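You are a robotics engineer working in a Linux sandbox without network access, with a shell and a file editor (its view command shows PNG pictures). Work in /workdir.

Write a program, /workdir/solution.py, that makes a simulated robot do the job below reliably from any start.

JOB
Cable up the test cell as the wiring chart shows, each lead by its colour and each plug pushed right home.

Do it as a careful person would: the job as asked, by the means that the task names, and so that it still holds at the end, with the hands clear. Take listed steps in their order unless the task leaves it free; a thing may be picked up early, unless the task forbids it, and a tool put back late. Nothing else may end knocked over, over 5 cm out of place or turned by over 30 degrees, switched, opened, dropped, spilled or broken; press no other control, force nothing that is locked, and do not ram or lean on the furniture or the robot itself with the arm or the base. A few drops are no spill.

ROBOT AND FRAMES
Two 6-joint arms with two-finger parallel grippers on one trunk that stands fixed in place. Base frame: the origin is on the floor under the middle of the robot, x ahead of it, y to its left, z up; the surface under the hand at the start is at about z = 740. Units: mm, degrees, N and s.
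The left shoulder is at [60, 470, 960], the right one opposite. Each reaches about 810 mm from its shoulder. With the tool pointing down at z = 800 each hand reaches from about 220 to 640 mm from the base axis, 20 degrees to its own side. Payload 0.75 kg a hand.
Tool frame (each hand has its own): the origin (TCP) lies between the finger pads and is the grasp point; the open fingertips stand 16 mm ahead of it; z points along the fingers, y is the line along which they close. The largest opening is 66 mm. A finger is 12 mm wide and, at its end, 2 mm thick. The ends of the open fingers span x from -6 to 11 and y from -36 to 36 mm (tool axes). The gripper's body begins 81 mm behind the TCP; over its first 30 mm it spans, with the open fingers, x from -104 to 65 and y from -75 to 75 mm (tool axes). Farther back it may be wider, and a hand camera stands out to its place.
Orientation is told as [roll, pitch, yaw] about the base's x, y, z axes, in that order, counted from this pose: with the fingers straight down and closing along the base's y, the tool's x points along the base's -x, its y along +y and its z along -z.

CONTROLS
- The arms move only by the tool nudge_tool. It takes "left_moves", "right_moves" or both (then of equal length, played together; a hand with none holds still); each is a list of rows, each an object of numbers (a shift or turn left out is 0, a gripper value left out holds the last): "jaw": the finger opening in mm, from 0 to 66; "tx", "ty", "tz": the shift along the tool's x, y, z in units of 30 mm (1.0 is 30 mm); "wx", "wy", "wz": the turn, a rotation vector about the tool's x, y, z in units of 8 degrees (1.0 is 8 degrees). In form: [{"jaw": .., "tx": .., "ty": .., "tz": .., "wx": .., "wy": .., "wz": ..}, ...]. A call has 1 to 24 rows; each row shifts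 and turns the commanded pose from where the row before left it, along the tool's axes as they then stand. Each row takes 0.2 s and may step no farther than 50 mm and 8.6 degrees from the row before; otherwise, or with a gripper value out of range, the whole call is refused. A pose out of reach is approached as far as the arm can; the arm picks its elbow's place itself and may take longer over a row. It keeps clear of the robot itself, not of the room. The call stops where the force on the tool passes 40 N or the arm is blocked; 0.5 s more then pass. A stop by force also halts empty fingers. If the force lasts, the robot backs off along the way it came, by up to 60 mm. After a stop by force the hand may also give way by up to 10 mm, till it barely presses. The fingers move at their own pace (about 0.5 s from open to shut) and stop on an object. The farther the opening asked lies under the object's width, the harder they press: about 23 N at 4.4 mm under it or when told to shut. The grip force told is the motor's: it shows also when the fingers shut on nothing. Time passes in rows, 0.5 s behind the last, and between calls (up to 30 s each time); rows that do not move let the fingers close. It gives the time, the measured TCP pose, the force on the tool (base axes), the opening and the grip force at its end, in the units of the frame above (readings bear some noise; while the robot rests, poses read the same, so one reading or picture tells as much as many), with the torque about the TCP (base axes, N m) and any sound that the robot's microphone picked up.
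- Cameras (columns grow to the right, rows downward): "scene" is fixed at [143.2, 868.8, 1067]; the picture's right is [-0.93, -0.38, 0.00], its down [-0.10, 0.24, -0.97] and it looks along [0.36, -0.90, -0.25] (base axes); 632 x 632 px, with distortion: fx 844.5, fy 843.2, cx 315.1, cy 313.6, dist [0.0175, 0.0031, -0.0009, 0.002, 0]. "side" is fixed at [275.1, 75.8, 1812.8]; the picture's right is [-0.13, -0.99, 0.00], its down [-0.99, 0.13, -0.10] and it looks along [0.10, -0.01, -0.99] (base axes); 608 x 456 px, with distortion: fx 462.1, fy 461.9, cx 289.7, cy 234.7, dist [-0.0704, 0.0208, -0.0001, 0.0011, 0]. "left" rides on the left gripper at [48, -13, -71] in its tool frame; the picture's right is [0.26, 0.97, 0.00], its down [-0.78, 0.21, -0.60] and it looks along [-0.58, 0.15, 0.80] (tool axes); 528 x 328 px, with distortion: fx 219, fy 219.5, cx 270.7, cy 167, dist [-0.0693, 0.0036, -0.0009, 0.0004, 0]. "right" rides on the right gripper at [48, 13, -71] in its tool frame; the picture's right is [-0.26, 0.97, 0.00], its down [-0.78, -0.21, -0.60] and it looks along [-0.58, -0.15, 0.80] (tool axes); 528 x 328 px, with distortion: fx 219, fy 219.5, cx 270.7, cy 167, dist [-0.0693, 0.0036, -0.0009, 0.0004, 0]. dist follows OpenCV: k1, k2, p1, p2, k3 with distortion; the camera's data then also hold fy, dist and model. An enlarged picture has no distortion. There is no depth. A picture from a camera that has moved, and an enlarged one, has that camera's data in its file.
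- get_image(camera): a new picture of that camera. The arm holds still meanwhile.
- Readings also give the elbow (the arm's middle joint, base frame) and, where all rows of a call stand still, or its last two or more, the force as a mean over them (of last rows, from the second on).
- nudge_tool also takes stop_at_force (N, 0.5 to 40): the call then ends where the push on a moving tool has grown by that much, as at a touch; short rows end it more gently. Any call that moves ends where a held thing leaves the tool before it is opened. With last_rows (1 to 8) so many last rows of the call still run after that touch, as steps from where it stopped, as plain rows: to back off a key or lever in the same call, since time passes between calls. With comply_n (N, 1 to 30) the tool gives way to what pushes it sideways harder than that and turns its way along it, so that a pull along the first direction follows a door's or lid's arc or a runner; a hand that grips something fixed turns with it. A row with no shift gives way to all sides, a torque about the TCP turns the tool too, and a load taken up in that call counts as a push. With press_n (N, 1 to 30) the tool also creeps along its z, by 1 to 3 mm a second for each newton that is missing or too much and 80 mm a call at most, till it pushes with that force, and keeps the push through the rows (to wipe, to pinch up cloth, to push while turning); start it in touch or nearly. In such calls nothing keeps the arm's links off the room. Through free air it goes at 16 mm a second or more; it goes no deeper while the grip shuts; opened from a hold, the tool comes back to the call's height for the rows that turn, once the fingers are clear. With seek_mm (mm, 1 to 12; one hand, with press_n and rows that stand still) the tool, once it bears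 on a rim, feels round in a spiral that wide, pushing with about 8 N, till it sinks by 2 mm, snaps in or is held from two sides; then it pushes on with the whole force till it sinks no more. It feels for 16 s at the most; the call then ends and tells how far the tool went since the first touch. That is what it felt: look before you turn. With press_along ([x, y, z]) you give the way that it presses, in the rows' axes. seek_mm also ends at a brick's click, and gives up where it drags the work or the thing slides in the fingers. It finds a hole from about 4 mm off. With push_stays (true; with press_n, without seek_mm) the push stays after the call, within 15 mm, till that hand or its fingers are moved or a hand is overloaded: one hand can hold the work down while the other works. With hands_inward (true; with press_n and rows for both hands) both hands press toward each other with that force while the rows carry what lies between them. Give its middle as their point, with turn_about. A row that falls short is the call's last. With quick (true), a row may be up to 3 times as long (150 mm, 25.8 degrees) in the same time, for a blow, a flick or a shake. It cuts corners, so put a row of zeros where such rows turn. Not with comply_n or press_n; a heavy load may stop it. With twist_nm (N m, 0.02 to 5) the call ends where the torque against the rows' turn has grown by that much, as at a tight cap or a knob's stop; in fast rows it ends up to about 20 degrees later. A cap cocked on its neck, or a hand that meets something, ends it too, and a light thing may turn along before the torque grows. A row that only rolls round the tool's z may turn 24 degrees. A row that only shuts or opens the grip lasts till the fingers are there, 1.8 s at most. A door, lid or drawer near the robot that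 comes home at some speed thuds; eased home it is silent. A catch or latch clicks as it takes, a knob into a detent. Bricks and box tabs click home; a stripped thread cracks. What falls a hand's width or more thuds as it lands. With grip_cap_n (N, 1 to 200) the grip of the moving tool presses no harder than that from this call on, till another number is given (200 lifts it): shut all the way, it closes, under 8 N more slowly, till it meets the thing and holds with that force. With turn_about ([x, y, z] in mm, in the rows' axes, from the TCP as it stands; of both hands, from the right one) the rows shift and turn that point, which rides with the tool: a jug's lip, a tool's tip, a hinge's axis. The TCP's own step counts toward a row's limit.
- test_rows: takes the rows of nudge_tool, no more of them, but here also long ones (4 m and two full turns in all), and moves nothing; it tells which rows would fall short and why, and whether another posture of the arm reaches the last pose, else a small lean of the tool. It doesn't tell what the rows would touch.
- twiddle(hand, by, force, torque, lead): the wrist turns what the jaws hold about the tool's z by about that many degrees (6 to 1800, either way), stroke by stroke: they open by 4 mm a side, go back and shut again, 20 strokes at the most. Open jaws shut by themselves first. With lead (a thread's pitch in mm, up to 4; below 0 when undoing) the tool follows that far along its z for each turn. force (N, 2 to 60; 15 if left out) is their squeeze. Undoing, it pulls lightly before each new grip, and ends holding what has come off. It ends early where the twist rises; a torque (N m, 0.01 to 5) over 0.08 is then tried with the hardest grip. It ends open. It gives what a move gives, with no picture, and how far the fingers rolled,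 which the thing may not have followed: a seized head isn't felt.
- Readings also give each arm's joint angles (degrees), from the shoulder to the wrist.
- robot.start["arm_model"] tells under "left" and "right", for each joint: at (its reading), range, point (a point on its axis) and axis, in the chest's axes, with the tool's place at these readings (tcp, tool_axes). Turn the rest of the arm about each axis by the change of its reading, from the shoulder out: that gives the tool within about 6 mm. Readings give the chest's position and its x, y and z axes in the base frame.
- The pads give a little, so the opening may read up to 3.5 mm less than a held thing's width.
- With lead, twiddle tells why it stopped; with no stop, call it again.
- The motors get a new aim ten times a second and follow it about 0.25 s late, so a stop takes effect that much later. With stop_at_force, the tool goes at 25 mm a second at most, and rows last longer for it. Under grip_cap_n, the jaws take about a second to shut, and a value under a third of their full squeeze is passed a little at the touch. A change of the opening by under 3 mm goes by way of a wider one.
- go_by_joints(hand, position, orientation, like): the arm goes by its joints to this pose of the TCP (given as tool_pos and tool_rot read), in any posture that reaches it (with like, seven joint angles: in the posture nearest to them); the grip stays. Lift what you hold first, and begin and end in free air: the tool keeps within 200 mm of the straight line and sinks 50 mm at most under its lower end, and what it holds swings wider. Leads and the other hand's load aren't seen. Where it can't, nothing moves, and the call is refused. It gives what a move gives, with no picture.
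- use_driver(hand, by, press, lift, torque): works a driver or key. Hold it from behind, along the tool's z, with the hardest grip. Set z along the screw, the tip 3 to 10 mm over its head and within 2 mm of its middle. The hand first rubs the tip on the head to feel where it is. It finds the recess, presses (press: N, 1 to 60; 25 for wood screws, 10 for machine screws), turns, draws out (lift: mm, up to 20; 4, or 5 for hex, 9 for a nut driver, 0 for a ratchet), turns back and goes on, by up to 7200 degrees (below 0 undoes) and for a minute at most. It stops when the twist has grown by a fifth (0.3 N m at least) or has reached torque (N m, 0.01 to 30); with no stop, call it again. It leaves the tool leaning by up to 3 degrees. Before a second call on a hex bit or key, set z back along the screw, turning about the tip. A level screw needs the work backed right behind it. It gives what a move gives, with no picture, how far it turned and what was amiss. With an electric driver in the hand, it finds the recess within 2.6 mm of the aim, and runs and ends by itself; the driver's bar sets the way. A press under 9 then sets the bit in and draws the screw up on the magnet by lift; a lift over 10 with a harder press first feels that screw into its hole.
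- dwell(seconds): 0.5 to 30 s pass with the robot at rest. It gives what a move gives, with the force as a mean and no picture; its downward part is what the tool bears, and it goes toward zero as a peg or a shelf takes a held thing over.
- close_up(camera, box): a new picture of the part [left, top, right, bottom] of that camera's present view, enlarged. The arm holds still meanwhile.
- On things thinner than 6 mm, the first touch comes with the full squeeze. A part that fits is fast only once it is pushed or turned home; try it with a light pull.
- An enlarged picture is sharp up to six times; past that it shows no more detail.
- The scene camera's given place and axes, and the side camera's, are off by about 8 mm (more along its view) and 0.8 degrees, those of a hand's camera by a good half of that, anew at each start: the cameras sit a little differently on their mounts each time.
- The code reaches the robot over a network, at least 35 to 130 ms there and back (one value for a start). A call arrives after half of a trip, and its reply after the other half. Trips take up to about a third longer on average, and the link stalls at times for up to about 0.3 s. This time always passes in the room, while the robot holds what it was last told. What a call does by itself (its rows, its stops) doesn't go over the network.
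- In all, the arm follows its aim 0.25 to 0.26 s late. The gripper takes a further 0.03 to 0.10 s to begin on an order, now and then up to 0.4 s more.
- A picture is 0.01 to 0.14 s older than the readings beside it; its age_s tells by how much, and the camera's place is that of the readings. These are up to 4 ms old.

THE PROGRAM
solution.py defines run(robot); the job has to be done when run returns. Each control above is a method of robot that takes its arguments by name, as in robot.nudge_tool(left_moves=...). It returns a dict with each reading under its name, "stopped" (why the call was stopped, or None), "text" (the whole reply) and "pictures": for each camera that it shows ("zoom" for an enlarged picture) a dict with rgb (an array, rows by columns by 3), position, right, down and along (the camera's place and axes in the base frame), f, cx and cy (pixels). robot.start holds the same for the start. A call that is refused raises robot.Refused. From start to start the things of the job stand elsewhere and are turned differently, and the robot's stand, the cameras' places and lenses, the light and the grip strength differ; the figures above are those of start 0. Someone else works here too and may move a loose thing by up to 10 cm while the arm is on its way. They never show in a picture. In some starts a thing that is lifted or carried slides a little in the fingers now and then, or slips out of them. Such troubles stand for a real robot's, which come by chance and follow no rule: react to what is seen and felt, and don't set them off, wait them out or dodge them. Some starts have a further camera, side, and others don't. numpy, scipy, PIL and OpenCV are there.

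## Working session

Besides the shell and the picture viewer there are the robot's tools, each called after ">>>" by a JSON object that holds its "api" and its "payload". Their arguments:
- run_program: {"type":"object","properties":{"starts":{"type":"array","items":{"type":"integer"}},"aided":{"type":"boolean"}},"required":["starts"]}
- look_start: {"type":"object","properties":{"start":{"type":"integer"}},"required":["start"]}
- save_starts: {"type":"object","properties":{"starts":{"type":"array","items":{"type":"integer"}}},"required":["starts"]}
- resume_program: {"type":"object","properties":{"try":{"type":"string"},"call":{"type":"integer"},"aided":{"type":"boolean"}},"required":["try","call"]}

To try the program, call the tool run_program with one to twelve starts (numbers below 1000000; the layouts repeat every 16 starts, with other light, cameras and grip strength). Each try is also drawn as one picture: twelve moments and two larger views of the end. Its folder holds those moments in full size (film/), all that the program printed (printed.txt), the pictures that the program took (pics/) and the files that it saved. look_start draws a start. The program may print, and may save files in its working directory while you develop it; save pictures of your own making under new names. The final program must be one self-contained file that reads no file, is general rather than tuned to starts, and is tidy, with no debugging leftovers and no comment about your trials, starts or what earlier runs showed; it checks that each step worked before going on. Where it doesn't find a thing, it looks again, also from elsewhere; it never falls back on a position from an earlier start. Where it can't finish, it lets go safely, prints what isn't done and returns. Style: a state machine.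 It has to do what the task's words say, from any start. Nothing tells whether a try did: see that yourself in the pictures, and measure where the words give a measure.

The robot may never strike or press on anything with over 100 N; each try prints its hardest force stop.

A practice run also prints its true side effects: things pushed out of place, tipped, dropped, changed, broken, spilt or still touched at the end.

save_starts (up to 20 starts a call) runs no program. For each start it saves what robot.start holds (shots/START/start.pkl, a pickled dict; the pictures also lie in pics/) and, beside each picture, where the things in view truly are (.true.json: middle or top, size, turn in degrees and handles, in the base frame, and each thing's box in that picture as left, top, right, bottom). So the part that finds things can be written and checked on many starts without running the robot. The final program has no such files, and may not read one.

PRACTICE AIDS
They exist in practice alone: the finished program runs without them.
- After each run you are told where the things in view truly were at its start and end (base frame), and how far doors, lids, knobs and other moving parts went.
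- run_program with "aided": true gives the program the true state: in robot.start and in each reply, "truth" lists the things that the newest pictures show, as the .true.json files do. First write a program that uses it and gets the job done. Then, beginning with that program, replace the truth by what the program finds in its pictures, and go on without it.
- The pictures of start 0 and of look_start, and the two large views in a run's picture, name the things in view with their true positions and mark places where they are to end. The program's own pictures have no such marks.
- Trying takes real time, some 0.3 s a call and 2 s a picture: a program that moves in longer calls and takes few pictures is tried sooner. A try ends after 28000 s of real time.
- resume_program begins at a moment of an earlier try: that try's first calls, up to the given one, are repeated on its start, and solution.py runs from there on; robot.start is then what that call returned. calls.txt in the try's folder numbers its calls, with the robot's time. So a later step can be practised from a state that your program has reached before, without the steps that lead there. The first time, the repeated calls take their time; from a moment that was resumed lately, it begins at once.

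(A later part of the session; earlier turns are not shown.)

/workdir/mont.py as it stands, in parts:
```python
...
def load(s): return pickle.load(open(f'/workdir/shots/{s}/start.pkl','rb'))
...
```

```bash
cd /workdir; sed -n 262,480p runs/015_start0/printed.txt | cut -c1-200
```

```text
[195] find white  t=217.6
   [200] sightings [([-63.0, -94.0], -10, 1.27), ([-51.0, -4.0], -10, 1.25)]
[200] grasp white ('cell camera', 'USB') t=223.9
   [201] step to [439. -94. 832.] miss [11.37 40.92 12.79  0.01 -0.07  0.99] F [ -8.1 -11.3   0.6] 49.8
   [202] step to [439. -94. 832.] miss [  5.93   3.33 -20.26  -0.72   1.2   -0.8 ] F [ 9.8 11.  -2.8] 49.8
   [203] step to [439. -94. 832.] miss [ 0.09 -3.31 -3.5  -0.36  0.3  -0.23] F [ 8.7  9.9 -3.6] 49.8
   [204] sightings [([-63.0, -94.0], -10, 1.27)]
   [204] plug 0.99 [454.19 -96.69 746.72  -0.5    1.58 -16.23] in hand [ -4.48   4.76 -66.77  -0.31   1.3    2.18]
   [205] step to [437. -91. 786.] miss [ 3.56  5.08 12.92  0.55 -0.41  0.59] F [-6.3 -7.4  2.7] 36.9
   [206] step to [437. -91. 786.] miss [ 6.85  4.09  4.41  1.01 -0.58 -0.19] F [-1.2  1.7  3.3] 36.9
   [207] step to [437. -91. 786.] miss [ 3.36  1.82 -0.08  0.68 -0.35 -0.48] F [3.2 3.6 1.3] 36.9
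   [208] step to [437. -91. 786.] miss [ 0.77 -0.1  -1.97 -0.36 -0.08  1.06] F [ 3.2  3.6 -0.7] 36.9
   [209] plug 1.0 [454.64 -96.86 747.13  -0.01   2.21 -16.34] in hand [  0.11   0.32 -20.91   0.75   0.88  -1.16]
   [210] step to [437. -92. 773.] miss [ 0.37  1.33  2.63 -0.11 -0.08 -0.28] F [-0.3 -0.4  1.6] 36.9
   [211] step to [437. -92. 764.] miss [ 1.58  1.34  0.54 -0.13  0.14 -0.4 ] F [-5.5 -7.6  2.7] 36.9
   [212] plug 1.0 [454.98 -96.77 747.25   0.23   1.65 -16.37] in hand [-0.78 -1.49 -2.12  0.46 -0.62  0.38]
   [213] jaw 0 16.4 F [-6.7 -7.5  2.6]
[213] carry white  t=239.7
   [214] step to [427. -88. 820.] miss [ -7.3  -11.54 -14.93  -0.88   0.43   0.49] F [ 7.9  8.8 -4.1] 16.3
   [215] step to [ 417. -201.  820.] miss [22.78  0.07 -9.41  0.36  0.35 -0.23] F [ 7.   6.1 -3.7] 16.3
[215] align white  t=243.8
   [216] step to [ 432. -203.  797.] miss [ 8.99  5.81 10.82  1.28 -0.88 -0.03] F [0.9 0.8 2.8] 16.3
   [217] step to [ 432. -203.  797.] miss [ 2.93  0.94 -1.33  0.58 -0.01 -0.06] F [-1.4 -1.8  1.6] 16.3
   [218] step to [ 432. -203.  797.] miss [-0.46 -3.71 -4.01 -0.32  0.4  -0.2 ] F [ 3.2  3.6 -2.1] 16.3
   [219] step to [ 432. -203.  797.] miss [-2.64 -5.18 -4.19 -0.92  0.84 -0.37] F [-1.  -0.5 -3. ] 16.3
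   [220] plug 0.95 [ 446.64 -210.89  776.56   -0.31   -0.3    -7.68] in hand [-1.08 -0.05 -1.49  0.74 -1.65  1.08]
   [221] front cell camera [-1.54  0.78  0.1   0.29  1.08 -0.19] 7 / 17
   [222] step to [ 452. -205.  797.] miss [-0.92  1.97  6.31 -0.49 -0.55  1.14] F [-7.  -4.7  1.3] 16.3
   [223] front cell camera [-0.85  0.79  0.55  0.24  0.48  0.26] 4 / 17
   [224] step to [ 464. -206.  798.] miss [ 2.28  3.33  2.09 -0.1   0.28  0.07] F [-6.6 -5.1  1.7] 16.3
   [225] plug 0.99 [ 483.   -205.38  783.17    1.23   -0.68   -7.79] in hand [-0.55 -0.19 -2.36  1.63 -4.06  1.59]
   [226] front cell camera [-0.23  0.43 -0.09  0.15  0.21  0.14] 4 / 17
   [227] step to [ 470. -206.  799.] miss [ 0.69  3.33 -0.63 -0.03  0.21  0.13] F [-7.2 -5.5  1.5] 16.3
   [228] step to [ 474. -207.  799.] miss [ 0.81  3.25  0.59  0.48 -0.22  0.03] F [-4.4 -3.3  0.1] 16.3
[228] push white ('cell camera', 'USB') t=257.0
   [229] {'press_n': 5} F [-14.1  -7.4   2.5] gap 16.3 [] ('nose', array([ 0.12,  7.31, -0.21]))
   [230] {'press_n': 1} F [-5.1 -1.8  1. ] gap 16.3 [] ('nose', array([ 0.01,  7.4 , -0.31]))
[230] withdraw white  t=260.4
   [231] step to [ 461. -205.  799.] miss [ 3.78 -4.79 -8.01 -0.46  0.11 -0.83] F [ 9.   6.1 -3.9] 15.9
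[231] align white  t=262.2
   [232] step to [ 431. -201.  800.] miss [-1.47 -8.7  -3.37 -0.12 -0.59 -0.35] F [ 6.   4.4 -3.9] 15.9
   [233] step to [ 431. -201.  800.] miss [-3.92 -6.8  -0.62 -0.8   0.39  0.61] F [-3.1 -3.1 -1.2] 15.9
   [234] step to [ 431. -201.  800.] miss [-1.54 -0.02  3.76  0.24  0.04 -0.32] F [-3.9 -3.1 -1.5] 15.9
   [235] step to [ 431. -201.  800.] miss [ 6.71 -2.04  6.11  0.58 -1.07 -0.22] F [-2.3 -2.5  0.4] 15.9
   [236] plug 0.86 [ 454.37 -205.65  788.57    0.67    2.02   -9.07] in hand [-0.68 -0.21 -2.1   0.76 -2.81  0.89]
   [236] plug 0.46 [ 461.94 -206.51  789.01    0.45   -5.93   -5.8 ] in hand [  7.21  -0.75  -3.5    1.09 -10.74   4.15]
   [236] plug 0.54 [ 456.04 -207.48  780.63   -1.04   12.47  -10.1 ] in hand [ 2.08 -1.29 -6.65 -1.8   7.45 -0.27]
   [236] plug 0.86 [ 454.32 -205.66  788.58    0.56    2.27   -9.17] in hand [-0.73 -0.2  -2.02  0.63 -2.56  0.78]
   [236] plug 0.85 [ 454.45 -205.69  788.5     0.63    1.77   -9.02] in hand [-0.58 -0.25 -2.24  0.74 -3.05  0.93]
   [236] plug 0.88 [ 454.4  -205.68  788.53    0.61    1.96   -9.06] in hand [-0.63 -0.23 -2.16  0.7  -2.87  0.89]
   [236] plug 0.52 [ 452.26 -202.53  798.17   -7.07  -13.05   -5.34] in hand [ -3.14   1.12   2.51  -5.81 -18.48   4.25]
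   [236] plug 0.42 [ 461.94 -206.07  787.96   -2.53   -0.04   -3.07] in hand [ 7.05 -1.2  -2.75 -2.5  -5.14  6.75]
   [236] plug 0.55 [ 455.95 -207.14  780.8    -0.9    12.58   -9.63] in hand [ 1.93 -1.12 -6.44 -1.69  7.57  0.21]
   [236] plug 0.67 [ 455.64 -206.31  787.24    0.03    1.37   -8.33] in hand [ 0.82 -0.86 -3.53  0.15 -3.51  1.6 ]
   [236] plug 0.71 [ 455.47 -206.12  787.91    0.41   -2.75   -8.22] in hand [ 0.68 -0.73 -4.16  0.87 -7.57  1.73]
   [237] front cell camera [ 0.42 -0.11 -0.83  0.01  0.23  0.85] 5 / 17
   [238] step to [ 452. -205.  799.] miss [ 2.1   6.57  8.14  0.73 -0.49 -0.12] F [-3.2 -2.5  1.2] 15.9
   [239] front cell camera [-0.1   0.07  0.34  0.37  0.12  0.02] 6 / 17
   [240] step to [ 464. -206.  799.] miss [ 1.28  5.65  1.46  0.38  0.05 -0.05] F [-6.9 -5.7  1.6] 15.9
   [241] plug 0.98 [ 481.11 -202.64  782.84    1.63    3.82   -7.69] in hand [-1.29  0.05 -1.21  0.63 -1.17  0.56]
   [242] front cell camera [-0.35  0.36 -0.11  0.15  0.07  0.04] 6 / 17
   [243] step to [ 470. -207.  797.] miss [ 2.01  0.69  1.44  0.08  0.43 -0.18] F [2.6 2.3 2. ] 15.9
   [244] step to [ 474. -208.  797.] miss [-2.14 -0.72 -5.08 -0.61  0.47 -0.02] F [-3.7 -2.6  1.8] 15.9
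[244] push white ('cell camera', 'USB') t=276.0
   [245] {'press_n': 5} F [-13.7  -5.7   2.8] gap 15.9 [] ('nose', array([ 0.03, -0.61, -9.43]))
   [246] {'press_n': 1} F [-4.1 -0.1  2.1] gap 15.9 [] ('nose', array([-0.09, -0.42, -9.53]))
[246] withdraw white  t=279.4
   [247] step to [ 461. -206.  798.] miss [-0.58 -7.05 -6.82 -0.31  0.    0.26] F [ 7.1  6.2 -4.2] 15.9
[247] align white  t=281.4
   [248] step to [ 431. -202.  799.] miss [-1.65 -8.85 -3.87 -0.33 -0.1   0.36] F [ 6.3  6.4 -3.5] 15.9
   [249] step to [ 431. -202.  799.] miss [-1.26  0.95  2.12  0.55 -0.19 -0.57] F [-2.1 -1.7 -2.7] 15.9
   [250] plug 0.86 [ 447.94 -203.79  783.45    2.66   -6.71   -6.54] in hand [ 0.87 -0.75 -4.61  1.93 -9.73  1.99]
   [250] plug 0.59 [ 451.5  -203.77  784.37   -8.58    8.53   -7.5 ] in hand [  4.12   0.35   1.01 -10.35   4.63   0.51]
   [250] plug 0.57 [ 448.74 -205.14  775.89    0.34   10.52   -8.78] in hand [ 2.16 -1.35 -6.76 -1.57  7.24 -0.54]
   [250] plug 0.88 [ 446.59 -203.38  783.99    2.      0.46   -7.84] in hand [-0.8  -0.14 -1.94  0.79 -2.65  0.59]
   [250] plug 0.87 [ 448.02 -203.84  783.4     2.52   -7.     -6.5 ] in hand [  0.97  -0.8   -4.75   1.82 -10.03   2.03]
   [250] plug 0.55 [ 448.64 -205.08  776.02    0.15   10.67   -8.82] in hand [ 2.05 -1.28 -6.6  -1.77  7.37 -0.58]
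   [250] plug 0.88 [ 447.97 -203.82  783.43    2.49   -6.77   -6.55] in hand [ 0.9  -0.77 -4.65  1.77 -9.8   1.97]
   [250] plug 0.51 [ 454.89 -203.28  785.29    1.48   11.82   -8.59] in hand [ 7.49  1.5   3.33 -0.54  8.62 -0.34]
   [250] plug 0.43 [ 448.27 -205.47  774.74    1.31    1.91   -8.35] in hand [  1.66  -1.98 -10.58   0.    -1.26   0.04]
   [250] plug 0.57 [ 449.32 -203.87  775.53    5.05    9.96   -4.81] in hand [ 2.59 -1.39 -7.21  3.05  7.08  3.56]
   [250] plug 0.71 [ 447.56 -205.    785.49    3.9   -22.86   -5.59] in hand [  2.09  -2.02  -7.35   4.35 -25.74   3.07]
   [251] front cell camera [ 1.47 -1.33 -0.96 -0.66 -0.25 -0.75] 9 / 17
   [252] step to [ 453. -205.  798.] miss [ 5.13  4.58 14.08  0.94 -0.96  0.19] F [-5.8 -5.2  0.1] 15.9
   [253] front cell camera [ 0. -0.  0. -0.  0.  0.] 0 / 17
   [254] step to [ 465. -207.  797.] miss [ 2.39  5.31  2.23 -0.22 -0.29  0.05] F [-7.2 -4.5  1.5] 15.9
   [255] plug 1.0 [ 483.83 -204.1   782.21    0.72    1.17   -7.93] in hand [-0.86 -0.1  -1.91  1.05 -3.07  0.66]
   [256] front cell camera [-1.23  0.99  1.06  0.34  0.26  0.11] 4 / 17
   [257] step to [ 470. -207.  798.] miss [ 1.89  2.06  0.13 -0.36 -0.34  0.48] F [-7.6 -4.6  2.4] 15.9
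   [258] step to [ 475. -207.  798.] miss [0.46 1.58 0.32 0.06 0.19 0.03] F [-4.2 -3.6  1.4] 15.9
[258] push white ('cell camera', 'USB') t=292.5
   [259] {'press_n': 5} F [-12.7  -7.5   6.3] gap 15.9 [] ('nose', array([ 0.49,  2.13, -0.15]))
   [260] {'press_n': 1} F [-5.  -3.2  6.4] gap 15.9 [] ('nose', array([ 0.4 ,  2.01, -0.26]))
[260] withdraw white  t=295.9
   [261] step to [ 461. -206.  798.] miss [ -3.35  -8.42 -15.17  -0.79   0.89  -0.32] F [ 7.5  6.4 -3.9] 15.9
[261] align white  t=297.9
   [262] step to [ 432. -201.  800.] miss [-3.71 -8.78 -4.17 -0.47 -0.41 -0.03] F [ 8.3  6.4 -3.8] 15.9
   [263] step to [ 432. -201.  800.] miss [-0.   -0.24  3.83  0.27 -0.27  0.58] F [-1.7 -1.9 -2.6] 15.9
   [264] step to [ 432. -201.  800.] miss [ 0.09  0.58  3.92  0.43 -0.41  0.02] F [-1.8 -1.5 -1.6] 15.9
   [265] step to [ 432. -201.  800.] miss [ 1.77  2.28  6.31  0.58 -0.65 -0.15] F [-3.6 -2.9 -0.6] 15.9
   [266] plug 0.78 [ 449.86 -201.78  790.56    0.53   -4.62   -8.69] in hand [-0.54 -0.23 -1.96  0.4  -9.28  0.02]
   [266] plug 0.57 [ 449.37 -201.88  788.93    1.4    19.12  -10.05] in hand [-0.54  0.07  3.76 -0.46 14.42 -1.55]
   [266] plug 0.58 [ 451.29 -203.    782.26   -0.51   10.36   -9.78] in hand [ 1.58 -0.88 -5.45 -1.71  5.56 -1.23]
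   [266] plug 0.62 [ 452.09 -202.75  781.38    3.33    9.23   -7.48] in hand [ 2.38 -1.35 -6.53  2.09  4.74  1.23]
   [266] plug 0.78 [ 449.89 -201.8   790.55    0.59   -4.76   -8.67] in hand [-0.5  -0.25 -2.01  0.47 -9.41  0.04]
   [266] plug 0.59 [ 450.64 -202.64  783.1    -0.45   11.3    -9.84] in hand [ 0.86 -0.59 -4.39 -1.72  6.5  -1.3 ]
   [266] plug 0.76 [ 449.91 -201.81  790.54    0.44   -4.87   -8.67] in hand [-0.47 -0.26 -2.05  0.33 -9.53  0.04]
   [266] plug 0.2 [ 459.58 -203.06  788.77    1.31    4.22   -7.36] in hand [ 9.15 -0.46 -0.17  0.46 -0.4   1.32]
   [266] plug 0.53 [ 451.91 -203.34  780.63    2.6     4.57   -9.09] in hand [ 2.29 -1.44 -8.75  1.79  0.04 -0.36]
   [266] plug 0.41 [ 448.8  -201.78  777.14    2.28   26.82   -7.09] in hand [ 0.62 -0.89 -5.72 -0.28 22.19  1.3 ]
   [266] plug 0.77 [ 450.07 -201.85  790.53    0.55   -6.33   -8.43] in hand [ -0.23  -0.35  -2.5    0.54 -10.98   0.29]
   [267] front cell camera [-0.28 -0.29 -0.25 -0.2  -0.48  0.36] 8 / 17
   [268] step to [ 453. -205.  798.] miss [ 5.21  6.29 10.95  0.36 -0.84 -0.  ] F [-8.3 -5.3  1.4] 15.9
   [269] front cell camera [-0.62  1.4   0.58  0.46  0.39  0.02] 5 / 17
   [270] step to [ 465. -205.  798.] miss [2.4  4.37 1.88 0.01 0.13 0.17] F [-7.3 -5.1  0.7] 15.9
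   [271] plug 0.98 [ 481.62 -202.72  783.26    1.34    4.03   -7.65] in hand [-0.99 -0.04 -1.31  0.34 -7.4  -0.27]
   [272] front cell camera [-0.18  0.25  0.93  0.48 -0.1   0.  ] 5 / 17
   [273] step to [ 470. -206.  799.] miss [-2.3  -1.67 -5.19 -0.69  1.22 -0.27] F [ 5.6  2.9 -0.1] 15.9
   [274] step to [ 475. -207.  798.] miss [-1.7   1.96 -2.37 -0.07  0.28  0.29] F [-1.5 -0.8 -2.8] 15.9
[274] push white ('cell camera', 'USB') t=312.5
   [275] {'press_n': 5} F [-13.2  -3.5   0.8] gap 15.9 [] ('nose', array([0.03, 6.77, 2.99]))
   [276] {'press_n': 1} F [-6.5 -0.5  1.6] gap 15.9 [] ('nose', array([-0.01,  7.33,  2.91]))
[276] withdraw white  t=315.9
   [277] step to [ 461. -205.  799.] miss [  1.6   -7.55 -18.02  -0.87   0.85  -0.18] F [ 2.   0.8 -4.2] 15.9
white lead: the plug does not go in
[277] put_down white  t=318.3
[279] let_go white  t=322.1
   [280] jaw 33 32.7 F [-3.6 -3.2  2.1]
[280] choose white  t=323.5
[280] find yellow  t=323.5
   [285] sightings [([-123.0, -321.0], -30, 1.29), ([-78.0, -243.0], -30, 1.29)]
[285] grasp yellow ('network switch', '2') t=329.8
   [286] step to [ 351. -304.  831.] miss [ 41.66  22.08 -16.08  -0.39   0.81  -0.43] F [-1.  -1.   2.8] 49.9
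   [287] step to [ 351. -304.  831.] miss [  4.81  -7.34 -12.31  -1.     0.27   0.64] F [ 5.4  5.2 -3.2] 49.9
   [288] step to [ 351. -304.  831.] miss [ 3.49  0.52  4.18  0.76 -0.51 -0.28] F [ 1.3  0.5 -5.4] 49.9
   [289] sightings [([-120.0, -321.0], -30, 1.29)]
   [289] plug 1.0 [ 365.68 -314.23  746.97   -1.7    -0.13  -38.37] in hand [ -2.97  -2.41 -73.23  -2.45  -0.74   0.08]
   [290] step to [ 351. -302.  784.] miss [ 1.71 -0.41 -8.2  -1.24  1.25  0.3 ] F [-3.6 -3.   3.4] 28.1
   [291] step to [ 351. -302.  784.] miss [-3.34 -4.95 -1.73 -0.58  0.26  0.52] F [ 4.8  3.6 -3.1] 28.1
   [292] step to [ 351. -302.  784.] miss [ 1.86 -0.73  0.06  0.2  -0.18 -0.84] F [-4.7 -4.4  1.2] 28.1
   [293] plug 1.0 [ 366.5  -314.3   748.23    0.3    -0.8   -38.03] in hand [ -1.47   0.15 -20.78   1.82   0.02   1.18]
   [294] step to [ 351. -303.  772.] miss [ 3.19  1.07 -0.83 -0.16  0.21 -0.48] F [2.2 1.6 3.3] 28.1
   [295] step to [ 351. -303.  763.] miss [ 0.58 -0.03 -1.14 -0.29 -0.08 -0.35] F [1.3 0.4 3.6] 28.1
   [296] plug 1.0 [ 366.97 -314.65  748.47   -0.18   -0.9   -38.15] in hand [ 0.08 -0.22  1.3  -0.23  0.    0.23]
   [297] jaw 0 14.1 F [1.6 1.8 3.9]
[297] carry yellow  t=345.7
   [298] step to [ 352. -302.  820.] miss [-9.29 -7.11  0.02  0.06  0.21  0.17] F [ 4.8  3.6 -5. ] 14.1
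   [299] step to [ 388. -375.  820.] miss [8.22 8.61 1.26 0.89 0.25 0.15] F [-2.6 -0.6 -1.4] 14.1
[299] align yellow  t=349.5
   [300] step to [ 403. -377.  794.] miss [ 2.97 12.21 -4.3   0.49  2.08  0.65] F [-5.1 -3.3  2.6] 14.1
   [301] step to [ 403. -377.  794.] miss [-1.1   0.24 -1.25  0.31  0.79  0.08] F [ 7.4  2.8 -3.1] 14.1
   [302] plug 1.0 [ 421.68 -379.68  779.27   -0.61    0.16   -8.36] in hand [ 1.54 -0.29  1.89 -0.81 -0.71 -0.  ]
   [303] front network switch [-1.76  1.63 -0.6   1.28  0.37 -0.  ] 3 / 23
   [304] step to [ 421. -378.  793.] miss [ 4.84  8.6   3.91 -0.3  -0.85  2.31] F [-6.6 -2.4  1.4] 14.1
   [305] front network switch [-0.86  0.98 -0.16  0.15  0.09  0.09] 4 / 23
   [306] step to [ 432. -379.  793.] miss [1.52 4.71 0.1  0.14 0.49 0.49] F [-5.2 -1.4  2.1] 14.1
   [307] plug 1.0 [ 453.26 -376.49  779.49    1.92    0.97   -7.89] in hand [ 1.39 -0.27  2.04 -0.46 -0.57 -0.03]
   [308] front network switch [-0.21  0.27  0.47  0.13  0.05  0.07] 3 / 23
   [309] step to [ 438. -379.  793.] miss [ 4.28  2.52  0.75  0.65 -0.05 -2.41] F [-5.  -2.7  1.8] 14.1
   [310] step to [ 442. -380.  793.] miss [-2.14 -0.33 -3.39 -0.09  0.24  0.6 ] F [0.6 1.3 3.3] 14.1
[310] push yellow ('network switch', '2') t=361.0
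   [311] {'press_n': 5} F [-12.6  -0.7   2.5] gap 14.1 [] ('nose', array([ 1.45, -1.6 , -9.52]))
   [312] {'press_n': 1} F [-5.3 -0.3  1.6] gap 14.1 [] ('nose', array([ 1.47, -1.73, -9.72]))
[312] withdraw yellow  t=364.4
   [313] step to [ 429. -378.  793.] miss [ 2.74 -3.8   5.22 -0.59 -1.49 -0.42] F [ 7.3  2.7 -3.7] 14.1
[313] align yellow  t=366.6
   [314] step to [ 399. -374.  793.] miss [ 0.16 -7.6  -2.63  0.47 -0.81  0.19] F [ 6.4  1.7 -4. ] 14.1
   [315] step to [ 399. -374.  793.] miss [ 0.02  1.45  0.84  1.51  0.98 -1.89] F [-5.8 -2.5  1. ] 14.1
   [316] plug 1.0 [ 418.95 -375.25  780.61    3.05    1.23  -10.05] in hand [ 1.5  -0.29  1.89 -0.41 -0.79  0.11]
   [317] front network switch [ 0.37 -0.33 -0.55  0.02  0.04  0.08] 3 / 23
   [318] step to [ 420. -377.  793.] miss [-0.12  1.8   2.9  -0.39  0.45 -0.44] F [-6.7 -2.8  1. ] 14.1
   [319] front network switch [-0.    0.22  0.47  0.02  0.08  0.  ] 3 / 23
   [320] step to [ 432. -379.  793.] miss [ 0.74  5.09  1.96  0.34  0.19 -0.36] F [-4.2 -1.3  3. ] 14.1
   [321] plug 1.0 [ 452.67 -376.31  781.93    1.96    0.82   -8.62] in hand [ 1.34 -0.28  2.04 -0.42 -0.7   0.05]
   [322] front network switch [-0.49  0.21  0.03  0.06  0.05  0.06] 3 / 23
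   [323] step to [ 438. -379.  793.] miss [-0.28  4.54  0.11 -0.05  0.12 -0.14] F [-5.7 -1.8  3.2] 14.1
   [324] step to [ 442. -380.  793.] miss [ 2.05  2.37  0.75 -0.05 -0.3   0.08] F [-6.6 -1.2  1.1] 14.1
[324] push yellow ('network switch', '2') t=377.5
   [325] {'press_n': 5} F [-12.7  -1.    2.4] gap 14.1 [] ('nose', array([ 1.32,  3.55, -2.03]))
   [326] {'press_n': 1} F [-2.6  0.8  1.1] gap 14.1 [] ('nose', array([ 1.32,  3.5 , -2.13]))
[326] withdraw yellow  t=380.9
   [327] step to [ 429. -378.  793.] miss [ 0.71 -7.06 -0.91  0.09 -0.12 -1.8 ] F [ 7.3  2.  -4. ] 14.1
[327] align yellow  t=382.9
   [328] step to [ 399. -374.  794.] miss [-1.99 -5.46 -3.37  0.16 -0.24 -0.58] F [ 6.9  2.1 -3.6] 14.1
   [329] step to [ 399. -374.  794.] miss [-0.9  -2.05  2.21 -0.26 -0.86  1.86] F [-1.1 -1.6 -5.9] 14.1
   [330] step to [ 399. -374.  794.] miss [-3.04 -1.75 -6.02 -0.2   0.77 -0.51] F [-5.2 -2.9  0.8] 14.1
   [331] step to [ 399. -374.  794.] miss [-1.57  0.04  2.35  0.28  0.24 -0.78] F [ 1.   0.5 -5.5] 14.1
   [332] plug 1.0 [ 417.55 -376.63  782.47    1.98    0.67   -8.85] in hand [ 1.54 -0.31  1.84 -0.39 -0.84  0.12]
   [333] front network switch [ 0.68 -0.66 -0.87 -0.1  -0.02  0.09] 3 / 23
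   [334] step to [ 421. -378.  793.] miss [ 0.13  2.93  2.7   0.22 -0.15 -0.23] F [-5.7 -1.2  0.6] 14.1
   [335] front network switch [-0.3   0.43  0.6  -0.    0.06  0.15] 5 / 23
   [336] step to [ 432. -379.  793.] miss [ 0.4   4.29  3.2  -0.31  0.11 -0.21] F [-6.3 -1.9  1.7] 14.1
   [337] plug 1.0 [ 452.21 -377.31  783.04    1.54    0.73   -8.15] in hand [ 1.36 -0.29  2.   -0.14 -0.78  0.09]
   [338] front network switch [-0.13  0.13  0.43  0.07  0.03  0.03] 3 / 23
   [339] step to [ 438. -380.  793.] miss [ 2.38  4.07  1.77  0.19 -0.26 -0.19] F [-6.2 -0.9  3.2] 14.1
   [340] step to [ 443. -380.  793.] miss [-0.24  1.09 -1.73 -0.02  0.6   0.02] F [-7.4 -1.7  1.1] 14.1
[340] push yellow ('network switch', '2') t=398.2
   [341] {'press_n': 5} F [-11.1  -0.5   3.4] gap 14.1 [] ('nose', array([ 1.27,  1.14, -5.28]))
   [342] {'press_n': 1} F [-5.6  1.2  4.3] gap 14.1 [] ('nose', array([ 1.17,  1.04, -5.28]))
[342] withdraw yellow  t=401.6
   [343] step to [ 429. -378.  794.] miss [ 1.26 -8.44 -2.37 -1.5  -1.23  1.16] F [ 7.1  2.7 -4.5] 14.1
[343] align yellow  t=403.6
   [344] step to [ 400. -374.  794.] miss [-1.58 -6.79 -5.22  1.37  0.08 -0.74] F [ 6.6  2.3 -4.1] 14.1
   [345] step to [ 400. -374.  794.] miss [-0.4  -3.67  2.96 -0.7  -0.69  1.13] F [-0.3 -0.7 -5.4] 14.1
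   [346] step to [ 400. -374.  794.] miss [ 0.02  1.46 -0.51  0.58  0.16 -1.02] F [-4.1 -1.7  1.8] 14.1
   [347] plug 1.0 [ 419.32 -375.59  779.88    2.09    0.63   -8.78] in hand [ 1.53 -0.3   1.84 -0.29 -0.97  0.19]
   [348] front network switch [ 0.07 -0.81 -0.47 -0.62 -0.49 -0.09] 4 / 23
   [349] step to [ 420. -378.  793.] miss [ 1.66  2.12  4.85 -0.62 -0.15  0.31] F [-6.1 -2.1  1.4] 14.1
   [350] front network switch [-0.28  0.29  0.58  0.4   0.06  0.  ] 4 / 23
   [351] step to [ 432. -379.  793.] miss [-0.    7.51  2.65  0.94 -0.29 -0.53] F [-6.1 -1.9  1.8] 14.1
   [352] plug 1.0 [ 451.48 -374.25  782.94    2.41    0.14   -8.59] in hand [ 1.34 -0.27  2.05 -0.27 -0.81  0.08]
   [353] front network switch [-0.29  0.54 -0.38  0.11  0.01  0.04] 3 / 23
   [354] step to [ 438. -379.  793.] miss [-0.22  1.7  -0.68 -0.34  1.18 -0.63] F [-5.4 -1.6  1.4] 14.1
   [355] step to [ 442. -380.  793.] miss [-2.59 -1.02 -1.47 -0.47  0.59  0.37] F [ 5.7  2.  -3.2] 14.1
[355] push yellow ('network switch', '2') t=416.3
   [356] {'press_n': 5} F [-15.3  -1.3   3.5] gap 14.1 [] ('nose', array([ 1.6 , -1.89, -0.65]))
   [357] {'press_n': 1} F [-3.6  1.7  0.7] gap 14.1 [] ('nose', array([ 1.5 , -1.86, -0.8 ]))
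[357] withdraw yellow  t=419.7
   [358] step to [ 429. -378.  793.] miss [ 2.85 -2.24 -8.17 -0.77  0.14 -0.18] F [ 6.8  2.1 -3.5] 14.1
```

```bash
cd /workdir; python -c "
import pickle,numpy as np
np.set_printoptions(suppress=True,precision=2,linewidth=200)
s=pickle.load(open('shots/0/start.pkl','rb'))
for side in ('left','right'):
    m=s['arm_model'][side]
    for k,v in m.items(): print(side,k,np.array(v).tolist())
print(s['text'])
"
```

```text
left at [39.35, 17.44, 0.0, 79.8, 0.08, 83.76, 39.16]
left range [[-175.0, 175.0], [-104.0, 70.0], [0.0, 0.0], [2.0, 178.0], [-175.0, 175.0], [-105.0, 126.0], [-175.0, 175.0]]
left point [[60.0, 470.0, -48.1], [60.0, 470.0, 0.0], [60.0, 470.0, 0.0], [173.5, 377.0, 268.4], [326.9, 251.2, 243.2], [403.6, 188.3, 230.6], [402.1, 189.3, 125.8]]
left axis [[0.0, 0.0, -1.0], [0.6341, 0.7733, 0.0], [0.0, 0.0, 0.0], [0.6341, 0.7733, 0.0], [-0.7671, 0.629, 0.126], [0.6339, 0.7734, -0.0014], [0.0144, -0.01, 0.9998]]
left slides [False, False, False, False, False, False, False]
left tcp [400.8, 190.3, 30.8]
left tool_axes [[-0.9999, 0.0023, 0.0136], [0.0025, 0.9999, 0.01], [-0.0136, 0.01, -0.9999]]
right at [51.54, 13.81, 0.0, 78.78, 0.0, 88.31, 51.38]
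right range [[-175.0, 175.0], [-104.0, 70.0], [0.0, 0.0], [2.0, 178.0], [-175.0, 175.0], [-105.0, 126.0], [-175.0, 175.0]]
right point [[60.0, -470.0, -48.0], [60.0, -470.0, 0.0], [60.0, -470.0, 0.0], [140.5, -368.7, 277.1], [264.8, -212.2, 268.1], [326.9, -134.0, 263.6], [325.9, -135.3, 158.9]]
right axis [[0.0, 0.0, 1.0], [-0.783, 0.622, 0.0], [0.0, 0.0, 0.0], [-0.783, 0.622, 0.0], [0.6214, 0.7822, -0.0451], [-0.783, 0.622, -0.0001], [-0.0096, -0.0122, -0.9999]]
right slides [False, False, False, False, False, False, False]
right tcp [325.1, -136.4, 63.9]
right tool_axes [[-1.0, -0.002, 0.0088], [-0.0021, 0.9999, -0.0122], [-0.0088, -0.0122, -0.9999]]
time: 0.0
left_tool_pos: [400.9, 190.5, 990.8]
left_tool_rot: [0.6, 0.8, -0.1]
left_contact_force: [-0.6, 0.0, -0.5]
left_wrist_torque: [0.01, -0.05, -0.01]
left_finger_gap: 65.9
left_finger_force: 0.0
left_joint angles: [39.4, 17.4, 0.0, 79.8, 0.1, 83.8, 39.2]
left_elbow: [174.3, 374.2, 1225.9]
right_tool_pos: [325.2, -136.5, 1023.9]
right_tool_rot: [-0.7, 0.5, 0.1]
right_contact_force: [-0.3, 0.5, -0.6]
right_wrist_torque: [0.0, 0.04, 0.03]
right_finger_gap: 65.8
right_finger_force: 0.0
right_joint angles: [51.5, 13.8, 0.0, 78.8, 0.0, 88.3, 51.4]
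right_elbow: [140.6, -368.8, 1237.3]
chest position: [-0.2, -0.1, 960.0]
chest axes: [[1.0, 0.0, 0.0], [0.0, 1.0, 0.0], [0.0, 0.0, 1.0]]
```

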